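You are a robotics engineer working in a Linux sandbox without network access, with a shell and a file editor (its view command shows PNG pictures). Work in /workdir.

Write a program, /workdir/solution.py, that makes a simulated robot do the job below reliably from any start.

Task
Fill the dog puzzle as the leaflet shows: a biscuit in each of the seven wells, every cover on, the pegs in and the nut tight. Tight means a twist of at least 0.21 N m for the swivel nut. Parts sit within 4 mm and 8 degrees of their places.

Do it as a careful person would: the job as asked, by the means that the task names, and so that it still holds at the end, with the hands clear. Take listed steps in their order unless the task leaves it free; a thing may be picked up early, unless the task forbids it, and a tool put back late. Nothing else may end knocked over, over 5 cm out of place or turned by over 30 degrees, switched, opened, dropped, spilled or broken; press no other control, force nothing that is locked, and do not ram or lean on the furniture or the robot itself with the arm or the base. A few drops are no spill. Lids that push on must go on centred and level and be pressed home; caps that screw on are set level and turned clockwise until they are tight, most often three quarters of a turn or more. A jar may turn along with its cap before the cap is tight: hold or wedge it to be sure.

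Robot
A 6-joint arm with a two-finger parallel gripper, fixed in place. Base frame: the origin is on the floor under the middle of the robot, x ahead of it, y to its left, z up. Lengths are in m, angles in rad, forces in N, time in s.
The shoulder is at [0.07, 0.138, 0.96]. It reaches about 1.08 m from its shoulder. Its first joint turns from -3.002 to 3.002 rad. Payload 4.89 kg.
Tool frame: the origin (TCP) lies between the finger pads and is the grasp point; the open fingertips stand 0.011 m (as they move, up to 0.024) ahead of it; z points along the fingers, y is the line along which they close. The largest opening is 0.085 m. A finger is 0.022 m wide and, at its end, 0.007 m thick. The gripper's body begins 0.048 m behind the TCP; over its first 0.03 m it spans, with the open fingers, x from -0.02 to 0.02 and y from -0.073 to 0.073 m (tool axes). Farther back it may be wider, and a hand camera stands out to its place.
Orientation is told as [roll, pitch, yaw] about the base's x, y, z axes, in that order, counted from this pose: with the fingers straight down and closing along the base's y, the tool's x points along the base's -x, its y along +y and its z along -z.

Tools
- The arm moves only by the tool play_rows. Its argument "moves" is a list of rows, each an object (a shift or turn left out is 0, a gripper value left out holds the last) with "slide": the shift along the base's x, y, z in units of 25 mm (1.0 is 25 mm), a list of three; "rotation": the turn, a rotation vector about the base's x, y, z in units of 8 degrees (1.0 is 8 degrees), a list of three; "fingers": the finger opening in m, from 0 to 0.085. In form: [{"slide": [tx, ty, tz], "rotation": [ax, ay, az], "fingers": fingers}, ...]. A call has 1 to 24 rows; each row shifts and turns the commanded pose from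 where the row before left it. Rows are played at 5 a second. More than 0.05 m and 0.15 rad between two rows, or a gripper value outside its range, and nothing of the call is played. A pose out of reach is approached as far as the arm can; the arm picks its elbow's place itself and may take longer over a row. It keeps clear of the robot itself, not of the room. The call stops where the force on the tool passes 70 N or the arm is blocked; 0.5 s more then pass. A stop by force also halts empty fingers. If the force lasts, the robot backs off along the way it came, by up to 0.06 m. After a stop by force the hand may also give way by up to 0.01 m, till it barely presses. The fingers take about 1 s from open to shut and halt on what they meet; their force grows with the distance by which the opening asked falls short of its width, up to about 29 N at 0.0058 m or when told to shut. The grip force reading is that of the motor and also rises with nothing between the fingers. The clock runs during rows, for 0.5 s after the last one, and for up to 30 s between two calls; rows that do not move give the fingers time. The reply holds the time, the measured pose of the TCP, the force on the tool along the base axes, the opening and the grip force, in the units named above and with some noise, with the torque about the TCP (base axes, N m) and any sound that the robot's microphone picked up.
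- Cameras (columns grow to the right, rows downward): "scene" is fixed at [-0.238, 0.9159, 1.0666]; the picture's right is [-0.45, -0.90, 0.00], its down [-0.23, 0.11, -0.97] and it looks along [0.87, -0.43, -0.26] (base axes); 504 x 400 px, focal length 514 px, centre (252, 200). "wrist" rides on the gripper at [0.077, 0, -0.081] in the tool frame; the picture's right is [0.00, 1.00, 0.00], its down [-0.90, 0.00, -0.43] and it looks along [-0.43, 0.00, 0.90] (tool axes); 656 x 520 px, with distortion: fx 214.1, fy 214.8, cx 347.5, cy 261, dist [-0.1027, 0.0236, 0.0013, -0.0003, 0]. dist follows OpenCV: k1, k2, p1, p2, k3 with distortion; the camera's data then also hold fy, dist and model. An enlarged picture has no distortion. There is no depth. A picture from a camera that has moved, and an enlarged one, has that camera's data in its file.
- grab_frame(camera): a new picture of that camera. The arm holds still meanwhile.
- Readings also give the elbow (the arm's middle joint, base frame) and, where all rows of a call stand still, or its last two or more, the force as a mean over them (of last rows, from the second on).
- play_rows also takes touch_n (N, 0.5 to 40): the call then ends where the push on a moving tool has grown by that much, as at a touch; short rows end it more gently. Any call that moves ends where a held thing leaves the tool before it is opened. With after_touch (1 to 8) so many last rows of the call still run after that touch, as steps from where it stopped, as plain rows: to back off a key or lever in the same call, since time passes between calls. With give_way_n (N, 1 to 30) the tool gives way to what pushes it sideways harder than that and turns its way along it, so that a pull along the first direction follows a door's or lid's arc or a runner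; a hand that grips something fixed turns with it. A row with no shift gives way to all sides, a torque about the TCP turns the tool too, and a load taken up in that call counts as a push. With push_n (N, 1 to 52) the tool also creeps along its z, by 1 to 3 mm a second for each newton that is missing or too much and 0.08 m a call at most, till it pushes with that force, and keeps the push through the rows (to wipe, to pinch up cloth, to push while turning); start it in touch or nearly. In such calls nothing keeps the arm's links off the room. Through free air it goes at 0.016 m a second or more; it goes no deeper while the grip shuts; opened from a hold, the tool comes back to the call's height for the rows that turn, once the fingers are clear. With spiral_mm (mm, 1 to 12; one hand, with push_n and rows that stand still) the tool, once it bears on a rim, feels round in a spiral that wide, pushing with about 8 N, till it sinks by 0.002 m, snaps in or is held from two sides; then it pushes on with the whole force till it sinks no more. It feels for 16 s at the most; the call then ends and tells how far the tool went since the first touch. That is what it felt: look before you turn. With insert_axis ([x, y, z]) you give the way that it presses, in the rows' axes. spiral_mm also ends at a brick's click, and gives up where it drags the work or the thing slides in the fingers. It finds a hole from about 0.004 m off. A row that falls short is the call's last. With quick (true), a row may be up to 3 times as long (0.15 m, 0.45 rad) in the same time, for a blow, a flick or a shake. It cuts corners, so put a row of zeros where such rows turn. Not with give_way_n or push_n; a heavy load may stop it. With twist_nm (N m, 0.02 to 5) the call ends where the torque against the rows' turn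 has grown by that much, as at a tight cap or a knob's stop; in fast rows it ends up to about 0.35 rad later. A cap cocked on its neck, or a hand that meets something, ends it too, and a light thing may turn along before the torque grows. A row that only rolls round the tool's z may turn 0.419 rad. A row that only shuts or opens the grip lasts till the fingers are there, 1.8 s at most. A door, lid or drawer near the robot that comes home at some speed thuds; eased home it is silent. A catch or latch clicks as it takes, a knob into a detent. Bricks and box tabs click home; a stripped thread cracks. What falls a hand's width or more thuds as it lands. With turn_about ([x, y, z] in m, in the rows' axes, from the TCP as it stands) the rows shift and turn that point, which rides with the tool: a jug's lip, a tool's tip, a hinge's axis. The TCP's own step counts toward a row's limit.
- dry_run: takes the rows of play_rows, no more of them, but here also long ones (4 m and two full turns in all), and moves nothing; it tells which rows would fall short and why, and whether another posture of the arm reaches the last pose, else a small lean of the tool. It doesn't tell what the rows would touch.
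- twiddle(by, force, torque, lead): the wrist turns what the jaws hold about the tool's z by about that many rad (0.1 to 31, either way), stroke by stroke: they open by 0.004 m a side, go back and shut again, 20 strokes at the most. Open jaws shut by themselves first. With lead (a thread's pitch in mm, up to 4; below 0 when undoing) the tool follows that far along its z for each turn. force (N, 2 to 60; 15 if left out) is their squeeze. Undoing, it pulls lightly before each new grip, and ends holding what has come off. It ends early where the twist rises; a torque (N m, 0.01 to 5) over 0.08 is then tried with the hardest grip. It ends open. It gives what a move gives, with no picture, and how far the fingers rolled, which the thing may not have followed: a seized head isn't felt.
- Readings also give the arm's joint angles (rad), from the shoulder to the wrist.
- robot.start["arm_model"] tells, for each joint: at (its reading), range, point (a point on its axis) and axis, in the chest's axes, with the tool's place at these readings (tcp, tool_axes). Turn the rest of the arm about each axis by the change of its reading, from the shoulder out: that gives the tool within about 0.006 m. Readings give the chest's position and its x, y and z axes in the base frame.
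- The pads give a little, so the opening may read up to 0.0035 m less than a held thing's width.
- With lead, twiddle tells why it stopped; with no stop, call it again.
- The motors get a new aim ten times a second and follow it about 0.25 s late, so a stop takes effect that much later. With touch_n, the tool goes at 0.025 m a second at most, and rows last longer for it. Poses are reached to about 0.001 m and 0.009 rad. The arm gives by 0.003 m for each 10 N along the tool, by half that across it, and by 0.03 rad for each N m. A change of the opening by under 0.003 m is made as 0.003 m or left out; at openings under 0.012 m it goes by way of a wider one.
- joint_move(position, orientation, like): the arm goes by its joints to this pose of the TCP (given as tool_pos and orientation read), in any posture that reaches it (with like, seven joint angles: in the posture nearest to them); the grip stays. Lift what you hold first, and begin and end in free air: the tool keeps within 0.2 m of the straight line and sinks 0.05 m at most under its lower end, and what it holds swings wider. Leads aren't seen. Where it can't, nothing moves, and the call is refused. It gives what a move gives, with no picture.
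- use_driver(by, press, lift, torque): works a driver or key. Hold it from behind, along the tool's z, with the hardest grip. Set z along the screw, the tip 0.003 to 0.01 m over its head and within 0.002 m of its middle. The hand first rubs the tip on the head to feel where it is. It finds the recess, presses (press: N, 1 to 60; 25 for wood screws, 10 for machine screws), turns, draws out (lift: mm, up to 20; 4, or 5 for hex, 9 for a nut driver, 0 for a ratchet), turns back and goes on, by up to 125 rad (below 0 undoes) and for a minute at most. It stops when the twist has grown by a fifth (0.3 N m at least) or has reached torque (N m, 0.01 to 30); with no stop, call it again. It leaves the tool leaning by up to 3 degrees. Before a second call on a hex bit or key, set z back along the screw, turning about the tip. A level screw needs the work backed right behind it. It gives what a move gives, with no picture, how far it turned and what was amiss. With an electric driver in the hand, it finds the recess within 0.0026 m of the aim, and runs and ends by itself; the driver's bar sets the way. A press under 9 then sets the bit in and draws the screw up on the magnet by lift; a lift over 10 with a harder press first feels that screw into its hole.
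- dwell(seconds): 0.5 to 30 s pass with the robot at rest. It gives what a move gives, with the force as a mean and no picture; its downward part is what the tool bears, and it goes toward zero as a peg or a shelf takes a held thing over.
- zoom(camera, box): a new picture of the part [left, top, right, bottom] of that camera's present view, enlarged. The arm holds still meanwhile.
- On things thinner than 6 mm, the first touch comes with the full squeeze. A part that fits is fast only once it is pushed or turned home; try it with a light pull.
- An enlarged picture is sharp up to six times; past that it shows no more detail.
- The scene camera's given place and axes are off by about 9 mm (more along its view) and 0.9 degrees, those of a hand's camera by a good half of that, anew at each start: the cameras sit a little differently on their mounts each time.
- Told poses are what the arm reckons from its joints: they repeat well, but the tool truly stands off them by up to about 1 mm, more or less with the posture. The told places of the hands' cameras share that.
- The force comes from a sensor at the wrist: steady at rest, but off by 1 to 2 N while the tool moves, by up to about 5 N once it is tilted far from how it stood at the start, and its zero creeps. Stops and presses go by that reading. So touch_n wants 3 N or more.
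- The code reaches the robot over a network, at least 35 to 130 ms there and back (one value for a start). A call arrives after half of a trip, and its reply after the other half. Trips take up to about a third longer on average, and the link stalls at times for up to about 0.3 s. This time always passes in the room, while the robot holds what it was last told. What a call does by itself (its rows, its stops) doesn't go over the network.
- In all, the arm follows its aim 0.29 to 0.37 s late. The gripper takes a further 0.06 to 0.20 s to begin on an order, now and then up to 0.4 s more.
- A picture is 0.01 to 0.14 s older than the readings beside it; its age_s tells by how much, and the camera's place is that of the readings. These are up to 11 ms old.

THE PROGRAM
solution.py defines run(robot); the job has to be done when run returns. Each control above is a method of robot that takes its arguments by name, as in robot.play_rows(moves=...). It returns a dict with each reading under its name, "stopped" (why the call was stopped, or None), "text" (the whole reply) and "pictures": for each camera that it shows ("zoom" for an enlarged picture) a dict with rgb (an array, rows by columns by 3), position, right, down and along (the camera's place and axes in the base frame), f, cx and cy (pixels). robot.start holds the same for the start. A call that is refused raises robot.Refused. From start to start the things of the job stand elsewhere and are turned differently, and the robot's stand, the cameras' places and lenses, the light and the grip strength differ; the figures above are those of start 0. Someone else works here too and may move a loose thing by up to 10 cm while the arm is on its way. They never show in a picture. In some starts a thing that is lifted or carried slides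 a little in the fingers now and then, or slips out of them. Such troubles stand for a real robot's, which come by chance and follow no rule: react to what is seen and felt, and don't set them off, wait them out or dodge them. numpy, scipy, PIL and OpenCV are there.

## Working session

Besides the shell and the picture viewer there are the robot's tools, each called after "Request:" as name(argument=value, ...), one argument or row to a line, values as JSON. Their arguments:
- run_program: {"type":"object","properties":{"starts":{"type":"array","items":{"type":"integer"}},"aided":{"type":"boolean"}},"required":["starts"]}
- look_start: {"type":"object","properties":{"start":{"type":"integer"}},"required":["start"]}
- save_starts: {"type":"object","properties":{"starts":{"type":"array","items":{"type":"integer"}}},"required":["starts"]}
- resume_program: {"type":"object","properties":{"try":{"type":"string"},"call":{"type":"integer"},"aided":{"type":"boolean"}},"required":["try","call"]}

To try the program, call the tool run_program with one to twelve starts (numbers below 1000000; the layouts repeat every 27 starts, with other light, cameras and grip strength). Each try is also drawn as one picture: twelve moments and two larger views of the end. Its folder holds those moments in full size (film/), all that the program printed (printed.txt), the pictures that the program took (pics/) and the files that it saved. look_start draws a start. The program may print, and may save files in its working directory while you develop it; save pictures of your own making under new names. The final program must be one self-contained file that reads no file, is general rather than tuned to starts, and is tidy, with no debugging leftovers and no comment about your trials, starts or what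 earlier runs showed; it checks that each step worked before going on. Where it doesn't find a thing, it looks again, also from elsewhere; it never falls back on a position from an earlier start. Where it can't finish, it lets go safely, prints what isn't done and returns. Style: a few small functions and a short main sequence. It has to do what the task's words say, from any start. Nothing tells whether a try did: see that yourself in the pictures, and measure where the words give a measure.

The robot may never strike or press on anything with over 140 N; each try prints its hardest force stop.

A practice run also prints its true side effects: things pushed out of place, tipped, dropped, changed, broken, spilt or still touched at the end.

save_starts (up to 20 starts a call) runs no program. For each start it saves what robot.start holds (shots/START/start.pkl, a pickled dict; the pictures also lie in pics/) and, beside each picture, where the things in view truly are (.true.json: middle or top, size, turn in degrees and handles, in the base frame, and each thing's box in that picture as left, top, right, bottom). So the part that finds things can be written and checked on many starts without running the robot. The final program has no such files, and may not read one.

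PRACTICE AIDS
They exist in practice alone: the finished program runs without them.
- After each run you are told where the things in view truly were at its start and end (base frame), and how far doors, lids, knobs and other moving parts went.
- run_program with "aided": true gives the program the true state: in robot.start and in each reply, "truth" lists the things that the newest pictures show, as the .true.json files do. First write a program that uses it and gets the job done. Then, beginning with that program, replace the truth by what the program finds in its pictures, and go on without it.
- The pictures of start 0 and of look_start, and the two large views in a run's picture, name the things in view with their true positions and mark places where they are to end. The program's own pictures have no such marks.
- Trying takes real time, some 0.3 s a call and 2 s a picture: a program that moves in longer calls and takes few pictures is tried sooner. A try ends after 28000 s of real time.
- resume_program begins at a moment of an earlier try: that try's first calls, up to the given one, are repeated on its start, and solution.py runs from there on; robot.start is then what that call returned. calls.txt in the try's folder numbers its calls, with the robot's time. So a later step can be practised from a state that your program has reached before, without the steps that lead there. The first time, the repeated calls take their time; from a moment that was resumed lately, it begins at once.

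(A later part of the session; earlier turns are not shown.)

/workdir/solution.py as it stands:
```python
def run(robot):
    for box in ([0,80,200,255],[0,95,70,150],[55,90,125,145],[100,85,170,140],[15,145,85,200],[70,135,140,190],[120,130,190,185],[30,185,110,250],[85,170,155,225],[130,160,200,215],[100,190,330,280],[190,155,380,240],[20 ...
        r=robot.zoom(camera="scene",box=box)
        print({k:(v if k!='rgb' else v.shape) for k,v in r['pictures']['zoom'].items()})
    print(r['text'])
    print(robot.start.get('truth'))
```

View /workdir/view/a.png

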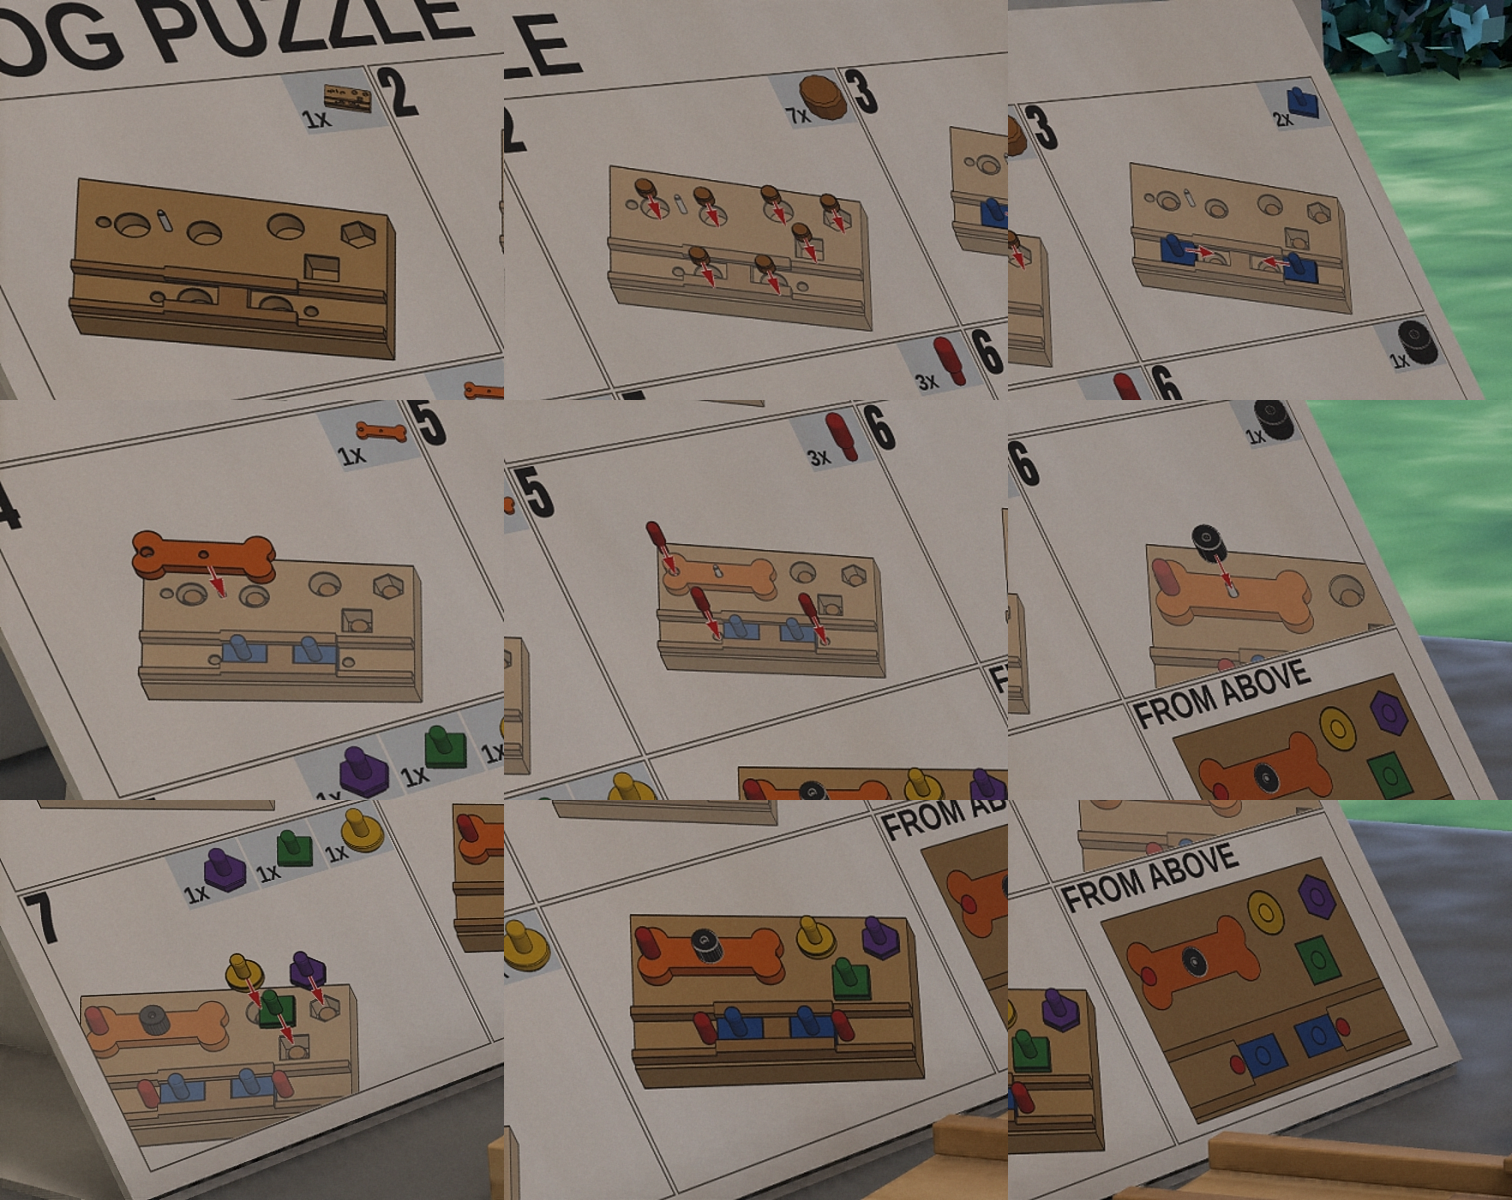

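View /workdir/view/b.png

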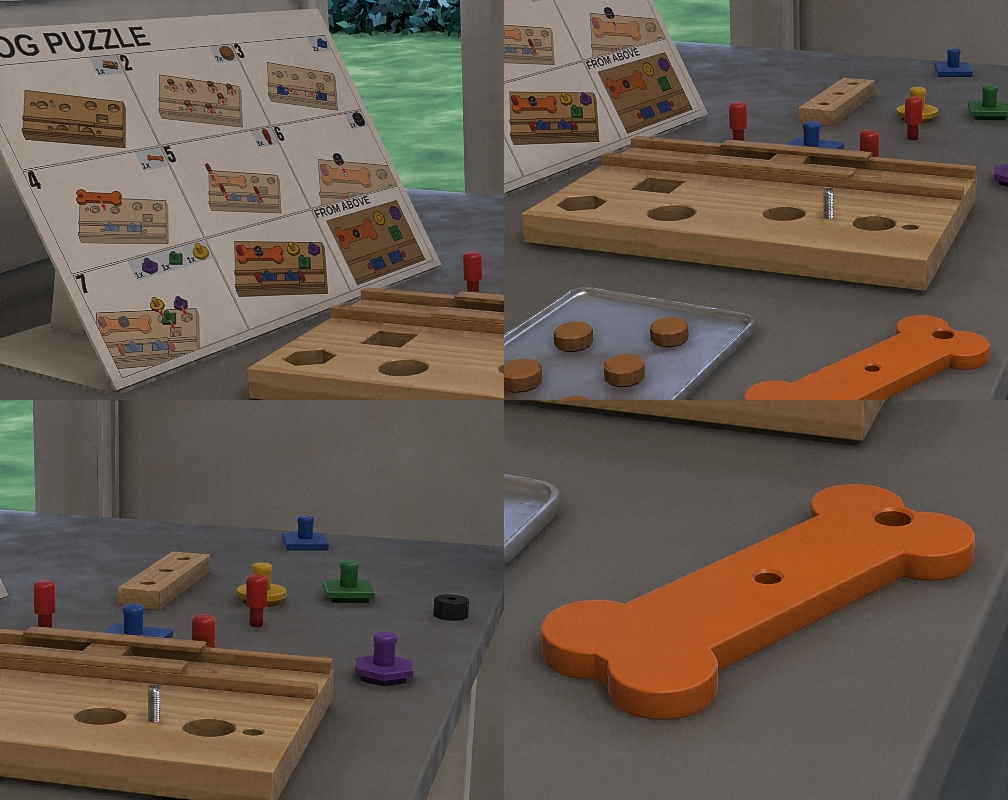

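View /workdir/view/scenes1.png

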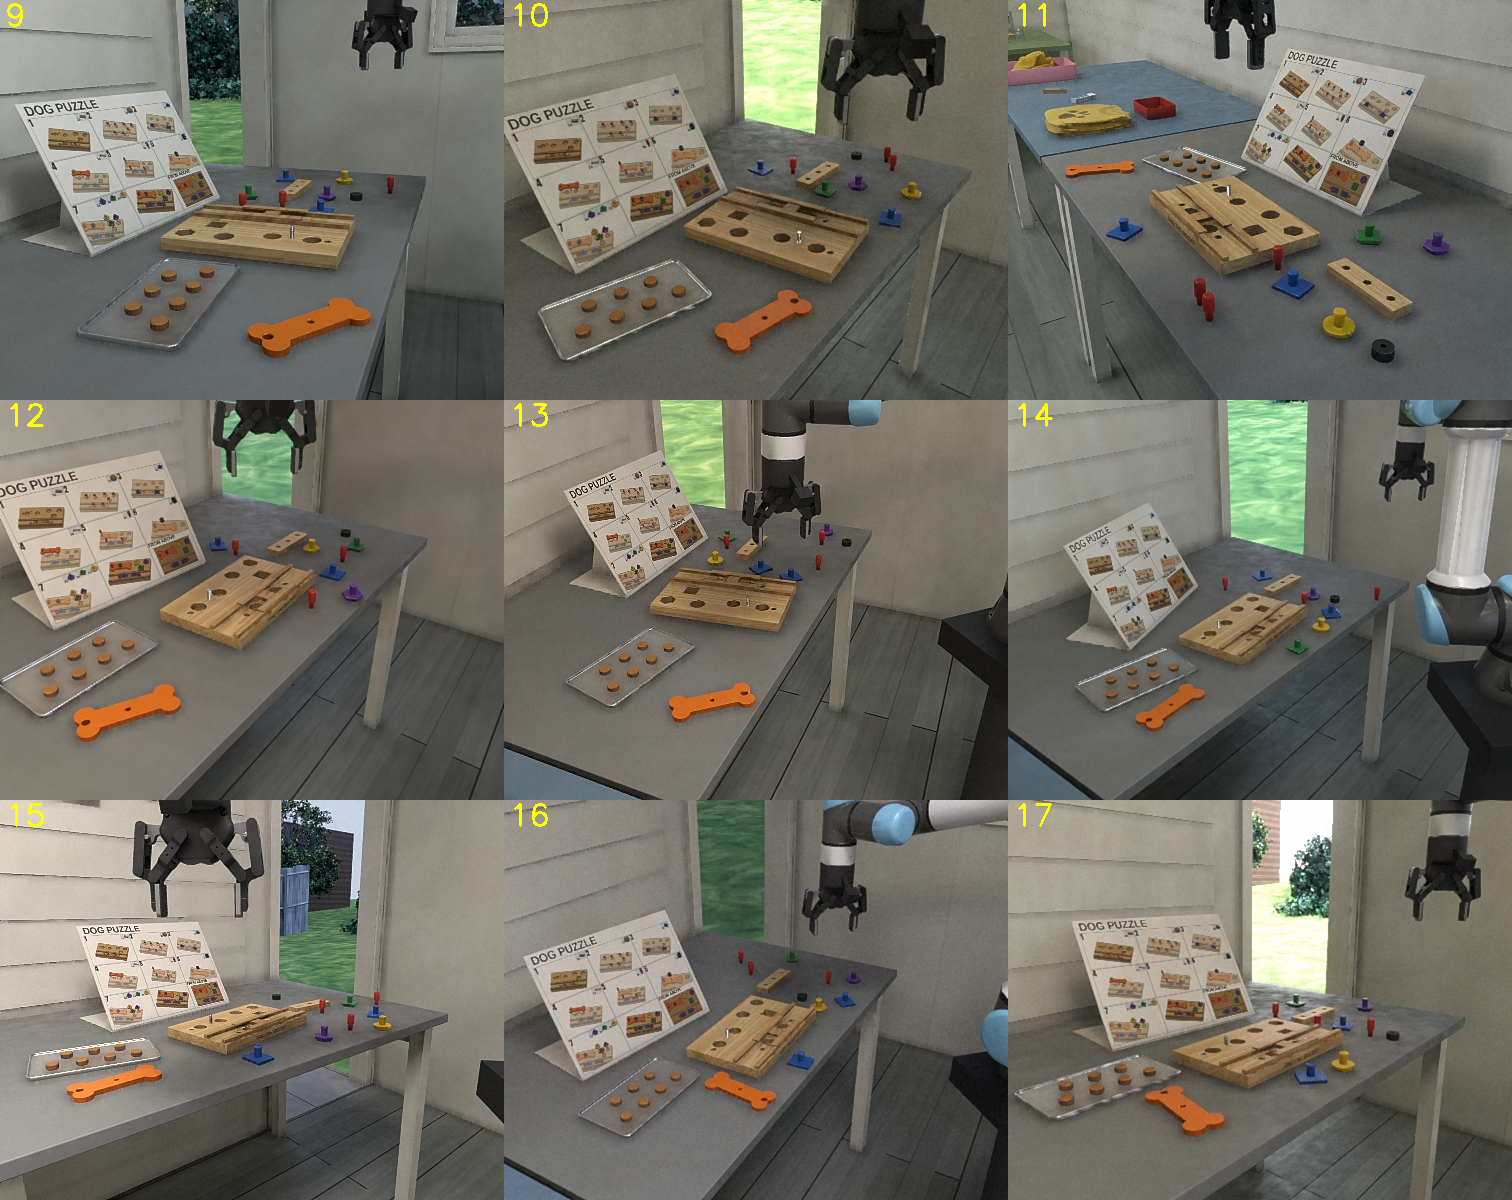

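```bash
cd /workdir; python3 - <<'E'
import json,pickle,numpy as np,cv2
ims=[]
for i in range(20):
    t=json.load(open(f'/workdir/shots/{i}/pics/000_scene.true.json'))['things']
    d=pickle.load(open(f'shots/{i}/start.pkl','rb'))
    s=d['pictures']['scene']; w=d['pictures']['wrist']
    print(i,d['tool_pos'],d['chest position'],np.round(s['position'],2),s['f'],s['rgb'].shape,w['f'],w['cx'],w['cy'],w['rgb'].shape,w['dist'], d['arm_model']['point'][1])
    im=np.full((300,300,3),255,np.uint8)
    def P(x,y): return (int(220-y*170),int(250-x*170))
    cv2.circle(im,P(0,0),5,(0,0,0),-1)
    for r in (0.3,0.6,0.9): cv2.circle(im,P(0.06,0),int(r*170),(200,200,200),1)
    col={'dog biscuit':(0,100,150),'puzzle slider':(255,0,0),'locking peg':(0,0,255),'round lid':(0,200,200),'square lid':(0,150,0),'swivel bone':(0,128,255),'dog puzzle board':(100,100,100)}
    for x in t:
        c=np.array(x['centre'][:2]);a=np.radians(x['yaw']);R=np.array([[np.cos(a),-np.sin(a)],[np.sin(a),np.cos(a)]])
        pts=[P(*(c+R@(np.array(k)*x['size'][:2])/2)) for k in ((1,1),(1,-1),(-1,-1),(-1,1))]
        cv2.polylines(im,[np.array(pts)],True,col[x['name']],1)
    cv2.circle(im,P(*s['position'][:2]),3,(255,0,255),-1)
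    cv2.circle(im,P(*d['tool_pos'][:2]),3,(0,0,0),1)
    cv2.putText(im,str(i),(5,20),0,0.6,(0,0,0),1)
    ims.append(im)
cv2.imwrite('view/a.png',np.vstack([np.hstack(ims[k*5:k*5+5]) for k in range(4)]))
E
```

```text
0 [0.5511, 0.0982, 1.0155] [0.0002, -0.0001, 0.96] [-0.24  0.92  1.07] 514.5 (400, 504, 3) 214.1 347.5 261.0 (520, 656, 3) [-0.1027  0.0236  0.0013 -0.0003  0.    ] [0.0701, 0.1376, 0.0]
1 [0.4735, 0.2743, 1.0728] [0.0, 0.0, 0.9601] [-0.65  0.55  1.32] 549.5 (400, 504, 3) 214.1 347.5 261.0 (520, 656, 3) [-0.1027  0.0236  0.0013 -0.0003  0.    ] [0.0176, 0.1313, 0.0]
2 [0.4843, 0.208, 1.0446] [-0.0, -0.0001, 0.9602] [-0.21  0.77  1.15] 490.9 (400, 504, 3) 214.1 347.5 261.0 (520, 656, 3) [-0.1027  0.0236  0.0013 -0.0003  0.    ] [0.0368, 0.136, 0.0]
3 [0.3768, 0.4911, 1.0864] [-0.0, 0.0001, 0.9601] [-0.39  0.69  1.14] 468.4 (400, 504, 3) 214.1 347.5 261.0 (520, 656, 3) [-0.1027  0.0236  0.0013 -0.0003  0.    ] [-0.0357, 0.0994, 0.0]
4 [0.2601, 0.4506, 0.9913] [-0.0, 0.0, 0.96] [ 0.86 -0.47  1.18] 499.7 (400, 504, 3) 214.1 347.5 261.0 (520, 656, 3) [-0.1027  0.0236  0.0013 -0.0003  0.    ] [-0.0461, 0.0882, 0.0]
5 [0.6303, 0.0709, 1.0902] [-0.0001, -0.0002, 0.9601] [-0.45  0.54  1.27] 454.1 (400, 504, 3) 214.1 347.5 261.0 (520, 656, 3) [-0.1027  0.0236  0.0013 -0.0003  0.    ] [0.0754, 0.1371, 0.0]
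6 [0.6004, -0.0577, 1.0071] [0.0002, 0.0, 0.9601] [-0.42  0.65  1.15] 437.5 (400, 504, 3) 214.1 347.5 261.0 (520, 656, 3) [-0.1027  0.0236  0.0013 -0.0003  0.    ] [0.108, 0.1294, 0.0]
7 [0.2966, 0.5367, 1.0291] [-0.0001, -0.0002, 0.9601] [-0.52  0.72  1.3 ] 486.8 (400, 504, 3) 214.1 347.5 261.0 (520, 656, 3) [-0.1027  0.0236  0.0013 -0.0003  0.    ] [-0.0502, 0.083, 0.0]
8 [0.5589, -0.0417, 1.0874] [-0.0001, 0.0001, 0.9599] [-0.41  0.55  1.28] 448.1 (400, 504, 3) 214.1 347.5 261.0 (520, 656, 3) [-0.1027  0.0236  0.0013 -0.0003  0.    ] [0.1079, 0.1294, 0.0]
9 [0.5393, 0.1536, 1.0547] [-0.0, -0.0001, 0.9601] [-0.42  0.87  1.06] 487.6 (400, 504, 3) 214.1 347.5 261.0 (520, 656, 3) [-0.1027  0.0236  0.0013 -0.0003  0.    ] [0.0547, 0.1379, 0.0]
10 [0.2924, 0.4438, 1.0766] [0.0001, -0.0, 0.96] [-0.27  0.67  1.26] 483.6 (400, 504, 3) 214.1 347.5 261.0 (520, 656, 3) [-0.1027  0.0236  0.0013 -0.0003  0.    ] [-0.0407, 0.0944, 0.0]
11 [0.546, -0.1275, 1.0945] [0.0001, 0.0001, 0.9599] [ 0.19 -0.77  1.22] 533.0 (400, 504, 3) 214.1 347.5 261.0 (520, 656, 3) [-0.1027  0.0236  0.0013 -0.0003  0.    ] [0.1293, 0.1193, 0.0]
12 [0.3698, 0.4946, 1.0895] [0.0, 0.0, 0.9601] [-0.33  0.63  1.27] 465.1 (400, 504, 3) 214.1 347.5 261.0 (520, 656, 3) [-0.1027  0.0236  0.0013 -0.0003  0.    ] [-0.037, 0.0982, 0.0]
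13 [0.2239, 0.4891, 1.0309] [-0.0001, -0.0001, 0.9602] [-0.64  0.88  1.44] 549.5 (400, 504, 3) 214.1 347.5 261.0 (520, 656, 3) [-0.1027  0.0236  0.0013 -0.0003  0.    ] [-0.055, 0.0763, 0.0]
14 [0.5987, 0.0578, 1.0589] [0.0001, -0.0, 0.96] [-0.83  0.63  1.43] 549.5 (400, 504, 3) 214.1 347.5 261.0 (520, 656, 3) [-0.1027  0.0236  0.0013 -0.0003  0.    ] [0.0797, 0.1366, 0.0]
15 [-0.0487, 0.5579, 1.0526] [0.0001, -0.0, 0.96] [-0.54  0.44  1.06] 395.0 (400, 504, 3) 214.1 347.5 261.0 (520, 656, 3) [-0.1027  0.0236  0.0013 -0.0003  0.    ] [-0.0779, 0.0063, 0.0]
16 [0.3932, 0.3358, 1.0387] [-0.0001, 0.0001, 0.9601] [-0.71  0.82  1.46] 549.5 (400, 504, 3) 214.1 347.5 261.0 (520, 656, 3) [-0.1027  0.0236  0.0013 -0.0003  0.    ] [-0.0064, 0.121, 0.0]
17 [0.5217, 0.2051, 1.029] [0.0001, 0.0001, 0.9601] [-0.42  0.66  1.08] 483.1 (400, 504, 3) 214.1 347.5 261.0 (520, 656, 3) [-0.1027  0.0236  0.0013 -0.0003  0.    ] [0.0395, 0.1365, 0.0]
18 [0.5575, 0.1656, 1.0028] [-0.0, 0.0, 0.96] [0.12 1.02 1.1 ] 441.4 (400, 504, 3) 214.1 347.5 261.0 (520, 656, 3) [-0.1027  0.0236  0.0013 -0.0003  0.    ] [0.0513, 0.1377, 0.0]
19 [0.4633, 0.3466, 1.0517] [0.0001, -0.0001, 0.96] [-0.42  0.46  1.1 ] 433.4 (400, 504, 3) 214.1 347.5 261.0 (520, 656, 3) [-0.1027  0.0236  0.0013 -0.0003  0.    ] [-0.0007, 0.124, 0.0]
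```

View /workdir/view/a.png

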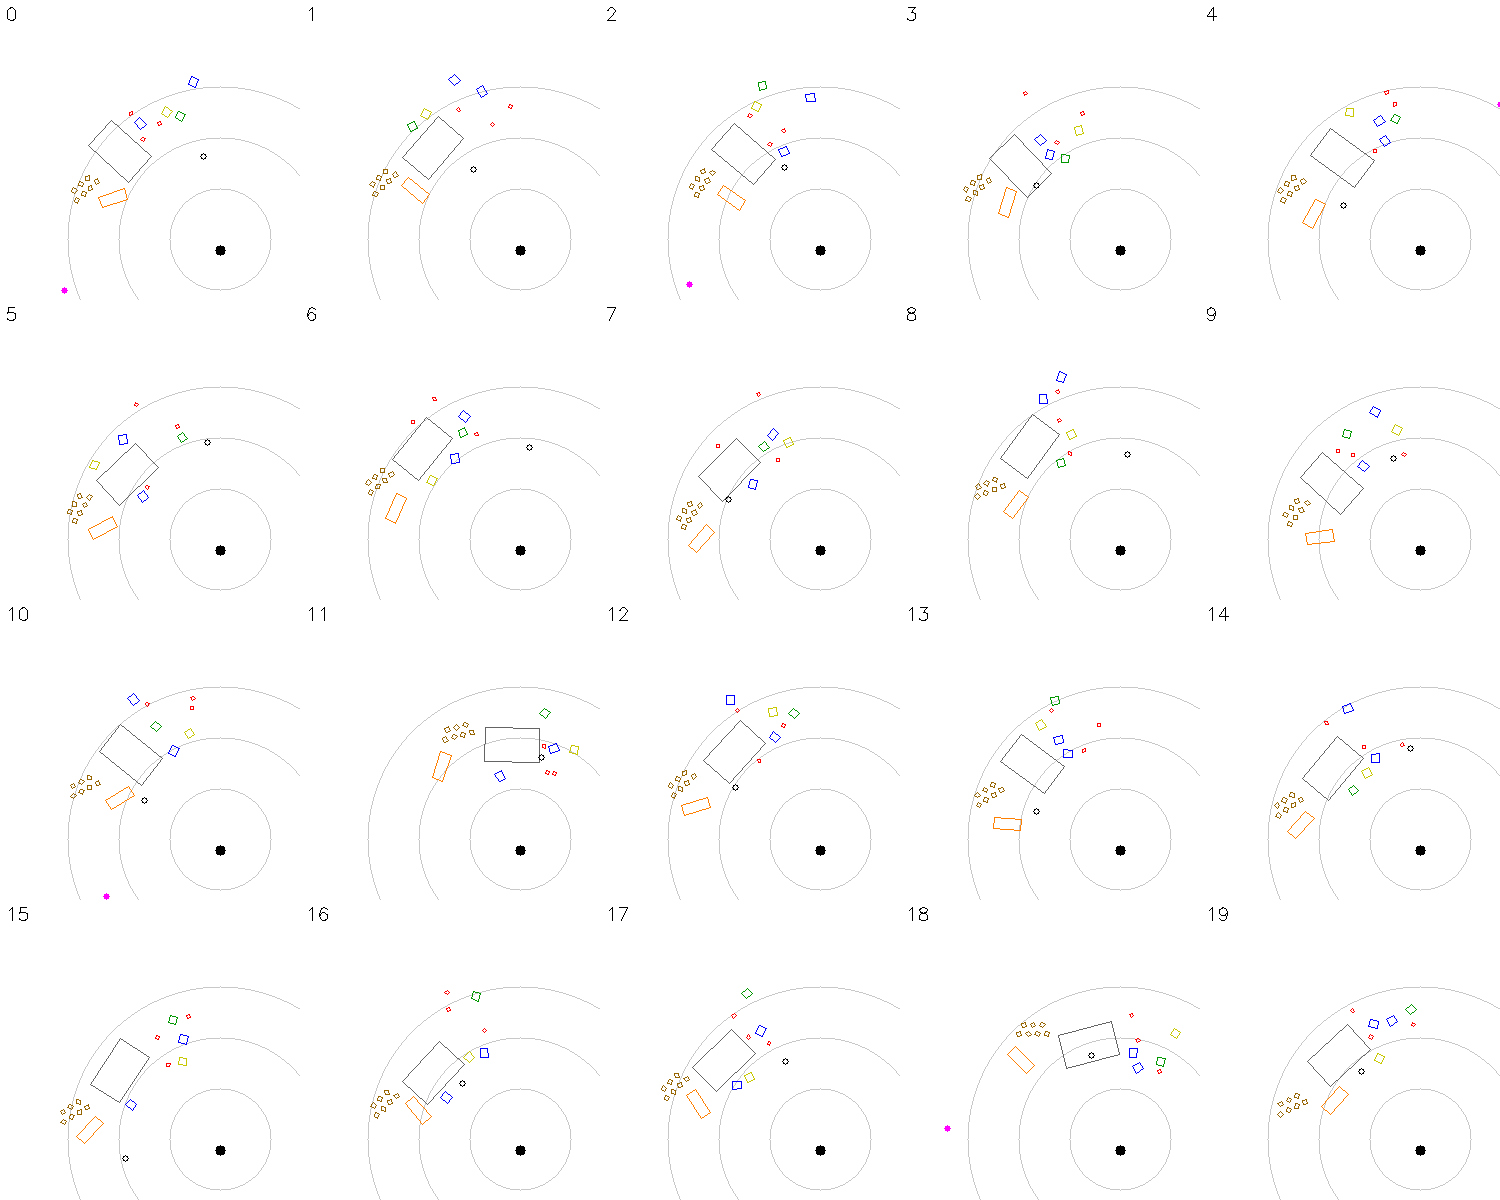

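```bash
cd /workdir; mkdir -p dev; cat > dev/base0.py <<'E'
import numpy as np, cv2, pickle
from scipy.spatial.transform import Rotation as Rot
R0=np.diag([-1.,1.,-1.])
def RM(o): return Rot.from_euler('xyz',o).as_matrix()@R0
def tool(yaw,pitch=0.): return RM([0,pitch,yaw])
class Arm:
    def __init__(s,robot):
        s.r=robot; s.take(robot.start); s.p=np.array(robot.start['tool_pos']); s.R=RM(robot.start['orientation']); s.log=[]
    def take(s,r):
        s.last=r; s.mp=np.array(r['tool_pos']); s.mR=RM(r['orientation']); return r
    def go(s,p,R=None,fingers=None,step=0.04,**kw):
        R=s.R if R is None else R
        d=np.array(p)-s.p; w=Rot.from_matrix(R@s.R.T).as_rotvec()
        n=max(1,int(np.ceil(max(np.linalg.norm(d)/step,np.linalg.norm(w)/0.14))))
        row={'slide':list(d/n/0.025),'rotation':list(np.degrees(w)/n/8)}
        if fingers is not None: row['fingers']=fingers
        while n>0:
            r=s.take(s.r.play_rows(moves=[row]*min(n,24),**kw)); n-=24
        s.p=np.array(p,float); s.R=R
        print('go',np.round(p,4),'err',np.round((s.mp-s.p)*1000,1),np.round(Rot.from_matrix(s.mR@s.R.T).as_rotvec(),4),r['stopped'],list(r['pictures']) if 'pictures' in r else None, r['clock'])
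        return r
    def pic(s,box=None):
        r=s.r.grab_frame(camera='wrist') if box is None else s.r.zoom(camera='wrist',box=box)
        p=dict(r['pictures']['wrist' if box is None else 'zoom']); p['tool_pos']=r.get('tool_pos'); p['orientation']=r.get('orientation'); p['joints']=r.get('joint angles'); p['box']=box
        s.log.append(p); return r
    def save(s): pickle.dump(s.log,open('log.pkl','wb'))
E
cat dev/base0.py - > solution.py <<'E'
def run(robot):
    a=Arm(robot)
    b=[t for t in robot.start['truth'] if 'board' in t['name']][0]
    c=np.array(b['centre']); 
    pit=np.radians(25.5)
    def cam_at(cp,yaw,pitch):
        R=tool(yaw,pitch); return np.array(cp)-R@np.array([0.077,0,-0.081]),R
    r=a.go(*cam_at([c[0],c[1],1.15],0,pit)); print(r['text'])
    r=a.pic(); print(r['text']); print(r.keys())
    r=a.pic([0,0,656,520]); print(r['text'])
    r=a.pic([238,174,456,348]); print(r['text'])
    a.go(*cam_at([c[0],c[1],0.98],0,pit))
    a.pic()
    for box in ([170,130,350,270],[340,130,520,270],[170,250,350,390],[340,250,520,390]): a.pic(box)
    for yaw in (-1.5,-0.75,0,0.75,1.5):
        a.go([c[0]-0.03,c[1],0.89],tool(yaw))
        a.pic(); a.pic([140,50,550,375])
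    a.save()
E
```

```text
(no output)
```

Request:
run_program(
  starts=[11],
  aided=true,
)

```text
start 11: the program ran to its end; ended at 19 s after 25 calls; force stops 0; side effects: none; picture: runs/004_start11/film.png
truly, at the start (base frame, m): dog puzzle board middle [0.619, 0.046, 0.765], turned -91.0 degrees; dog biscuit middle [0.65, 0.439, 0.749], turned -56.0 degrees; dog biscuit middle [0.664, 0.386, 0.749], turned -36.0 degrees; dog biscuit middle [0.677, 0.334, 0.749], turned -16.0 degrees; dog biscuit middle [0.691, 0.282, 0.749], turned 4.0 degrees; dog biscuit middle [0.708, 0.426, 0.749], turned 24.0 degrees; dog biscuit middle [0.722, 0.373, 0.749], turned 44.0 degrees; dog biscuit middle [0.735, 0.321, 0.749], turned 64.0 degrees; puzzle slider middle [0.598, -0.199, 0.755], turned 110.0 degrees; puzzle slider middle [0.435, 0.117, 0.755], turned 30.0 degrees; swivel bone middle [0.492, 0.46, 0.745], turned -19.0 degrees; locking peg middle [0.456, -0.161, 0.762], turned 68.0 degrees; locking peg middle [0.609, -0.14, 0.762], turned -91.0 degrees; locking peg middle [0.45, -0.201, 0.762], turned 167.0 degrees; round lid middle [0.59, -0.32, 0.757], turned 79.0 degrees; square lid middle [0.805, -0.147, 0.757], turned 51.0 degrees
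truly, at the end (base frame, m): dog puzzle board middle [0.619, 0.046, 0.765], turned -91.0 degrees; dog biscuit middle [0.65, 0.439, 0.749], turned -56.0 degrees; dog biscuit middle [0.664, 0.386, 0.749], turned -36.0 degrees; dog biscuit middle [0.677, 0.334, 0.749], turned -16.0 degrees; dog biscuit middle [0.691, 0.282, 0.749], turned 4.0 degrees; dog biscuit middle [0.722, 0.373, 0.749], turned 44.0 degrees; dog biscuit middle [0.735, 0.321, 0.749], turned 64.0 degrees; puzzle slider middle [0.598, -0.199, 0.755], turned 110.0 degrees; puzzle slider middle [0.435, 0.117, 0.755], turned 30.0 degrees; swivel bone middle [0.492, 0.46, 0.745], turned -19.0 degrees; locking peg middle [0.456, -0.161, 0.762], turned 68.0 degrees; locking peg middle [0.609, -0.14, 0.762], turned -91.0 degrees; locking peg middle [0.45, -0.201, 0.762], turned 167.0 degrees; round lid middle [0.59, -0.32, 0.757], turned 79.0 degrees; square lid middle [0.805, -0.147, 0.757], turned 51.0 degrees; hexagonal lid middle [0.882, -0.238, 0.757], turned -120.0 degrees
go [0.6536 0.046  1.0437] err [-0.1 -1.  -0.1] [ 0.0018 -0.0001 -0.0009] None [] 2.8
clock: 2.8
tool_pos: [0.6535, 0.045, 1.0436]
orientation: [0.002, 0.445, 0.0]
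contact_force: [-0.1, 0.5, 0.4]
ft_torque: [-0.05, -0.04, 0.05]
gripper_width: 0.0852
grip_force: 0.0
joint angles: [-0.129, 0.503, 0.0, 1.138, 1.199, 1.625, -0.117]
elbow: [0.2641, -0.0189, 1.3321]
joints allow a turn about the tool's z of: [3.142, -2.793]
chest position: [0.0001, 0.0001, 0.9599]
chest axes: [[1.0, 0.0, 0.0], [0.0, 1.0, 0.0], [0.0, 0.0, 1.0]]
taken
dict_keys(['stopped', 'text', 'taken', 'truth', 'pictures'])
0.90 times; it has an f, cx and cy of its own
2.88 times; it has an f, cx and cy of its own
go [0.6536 0.046  0.8737] err [-0.  -0.4  0.3] [-0.      0.0019  0.002 ] None [] 5.0
go [0.589 0.046 0.89 ] err [ 0.1 -0.3  0.4] [ 0.0019  0.0021 -0.003 ] None [] 9.6
go [0.589 0.046 0.89 ] err [ 0.1 -0.3  0.4] [0.0014 0.0015 0.001 ] None [] 11.8
go [0.589 0.046 0.89 ] err [ 0.1 -0.3  0.4] [-0.     0.002  0.003] None [] 14.1
go [0.589 0.046 0.89 ] err [ 0.1 -0.3  0.4] [-0.0014  0.0015  0.002 ] None [] 16.3
go [0.589 0.046 0.89 ] err [-0.2 -0.1  0.5] [0.0001 0.002  0.001 ] None [] 18.5
```

```bash
cd /workdir; ls runs/004_start11 runs/004_start11/pics; cat > dev/sheet.py <<'E'
import sys,cv2,numpy as np,glob
def sheet(ims,cols,out,scale=1.0):
    h=max(i.shape[0] for i in ims); w=max(i.shape[1] for i in ims)
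    rows=(len(ims)+cols-1)//cols
    S=np.zeros((rows*h,cols*w,3),np.uint8)
    for k,i in enumerate(ims):
        S[k//cols*h:k//cols*h+i.shape[0],k%cols*w:k%cols*w+i.shape[1]]=i
    if scale!=1: S=cv2.resize(S,None,fx=scale,fy=scale,interpolation=cv2.INTER_AREA)
    cv2.imwrite(out,S)
if __name__=='__main__':
    run=glob.glob(f'/workdir/runs/{int(sys.argv[1]):03d}_*')[0]
    cols=int(sys.argv[2]); scale=float(sys.argv[3]); ims=[]
    for n in sys.argv[4:]:
        rng=range(int(n.split('-')[0]),int(n.split('-')[-1])+1)
        for k in rng:
            for f in sorted(glob.glob(f'{run}/pics/{k:03d}_*.png')):
                im=cv2.imread(f); cv2.putText(im,str(k),(5,25),0,0.9,(0,255,255),2); ims.append(im)
    sheet(ims,cols,'/workdir/view/a.png',scale)
E
python3 dev/sheet.py 4 2 1 1-4
```

```text
runs/004_start11:
calls.txt
film
film.png
log.pkl
pics
printed.txt
solution.py

runs/004_start11/pics:
000_scene.json
000_scene.png
000_wrist.json
000_wrist.png
002_wrist.json
002_wrist.png
003_zoom.json
003_zoom.png
004_zoom.json
004_zoom.png
006_wrist.json
006_wrist.png
008_zoom.json
008_zoom.png
009_zoom.json
009_zoom.png
010_zoom.json
010_zoom.png
011_zoom.json
011_zoom.png
013_wrist.json
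013_wrist.png
014_zoom.json
014_zoom.png
017_wrist.json
017_wrist.png
018_zoom.json
018_zoom.png
020_wrist.json
020_wrist.png
021_zoom.json
021_zoom.png
023_wrist.json
023_wrist.png
024_zoom.json
024_zoom.png
027_wrist.json
027_wrist.png
028_zoom.json
028_zoom.png
```

View /workdir/view/a.png

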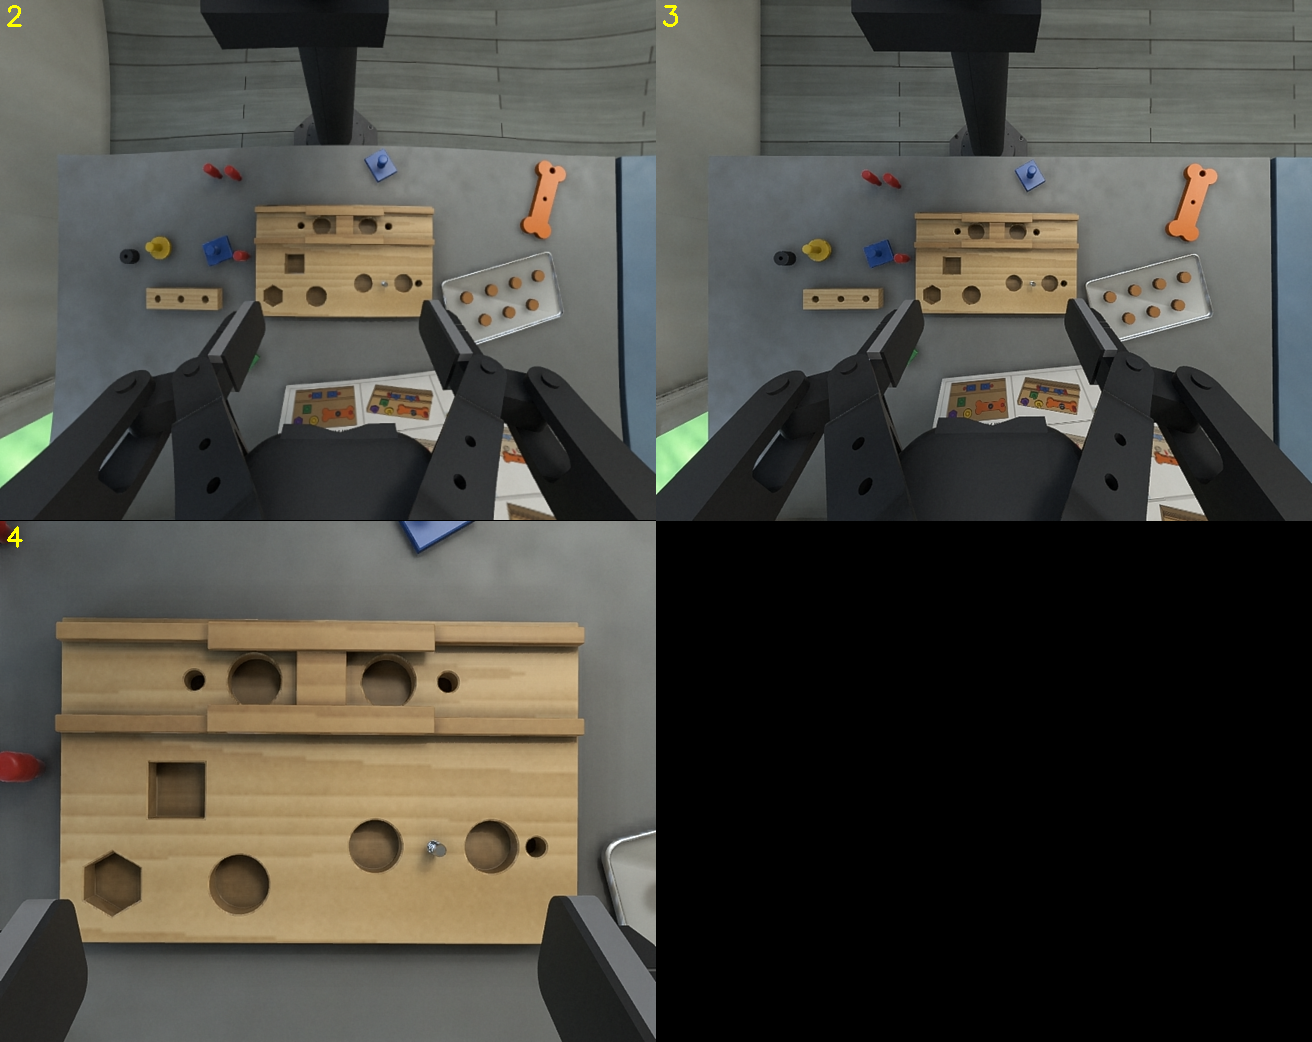

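```bash
cd /workdir; python3 dev/sheet.py 4 2 1 8-11; cp view/a.png view/b.png; python3 dev/sheet.py 4 2 1 13 14 20 21 24 28
```

```text
(no output)
```

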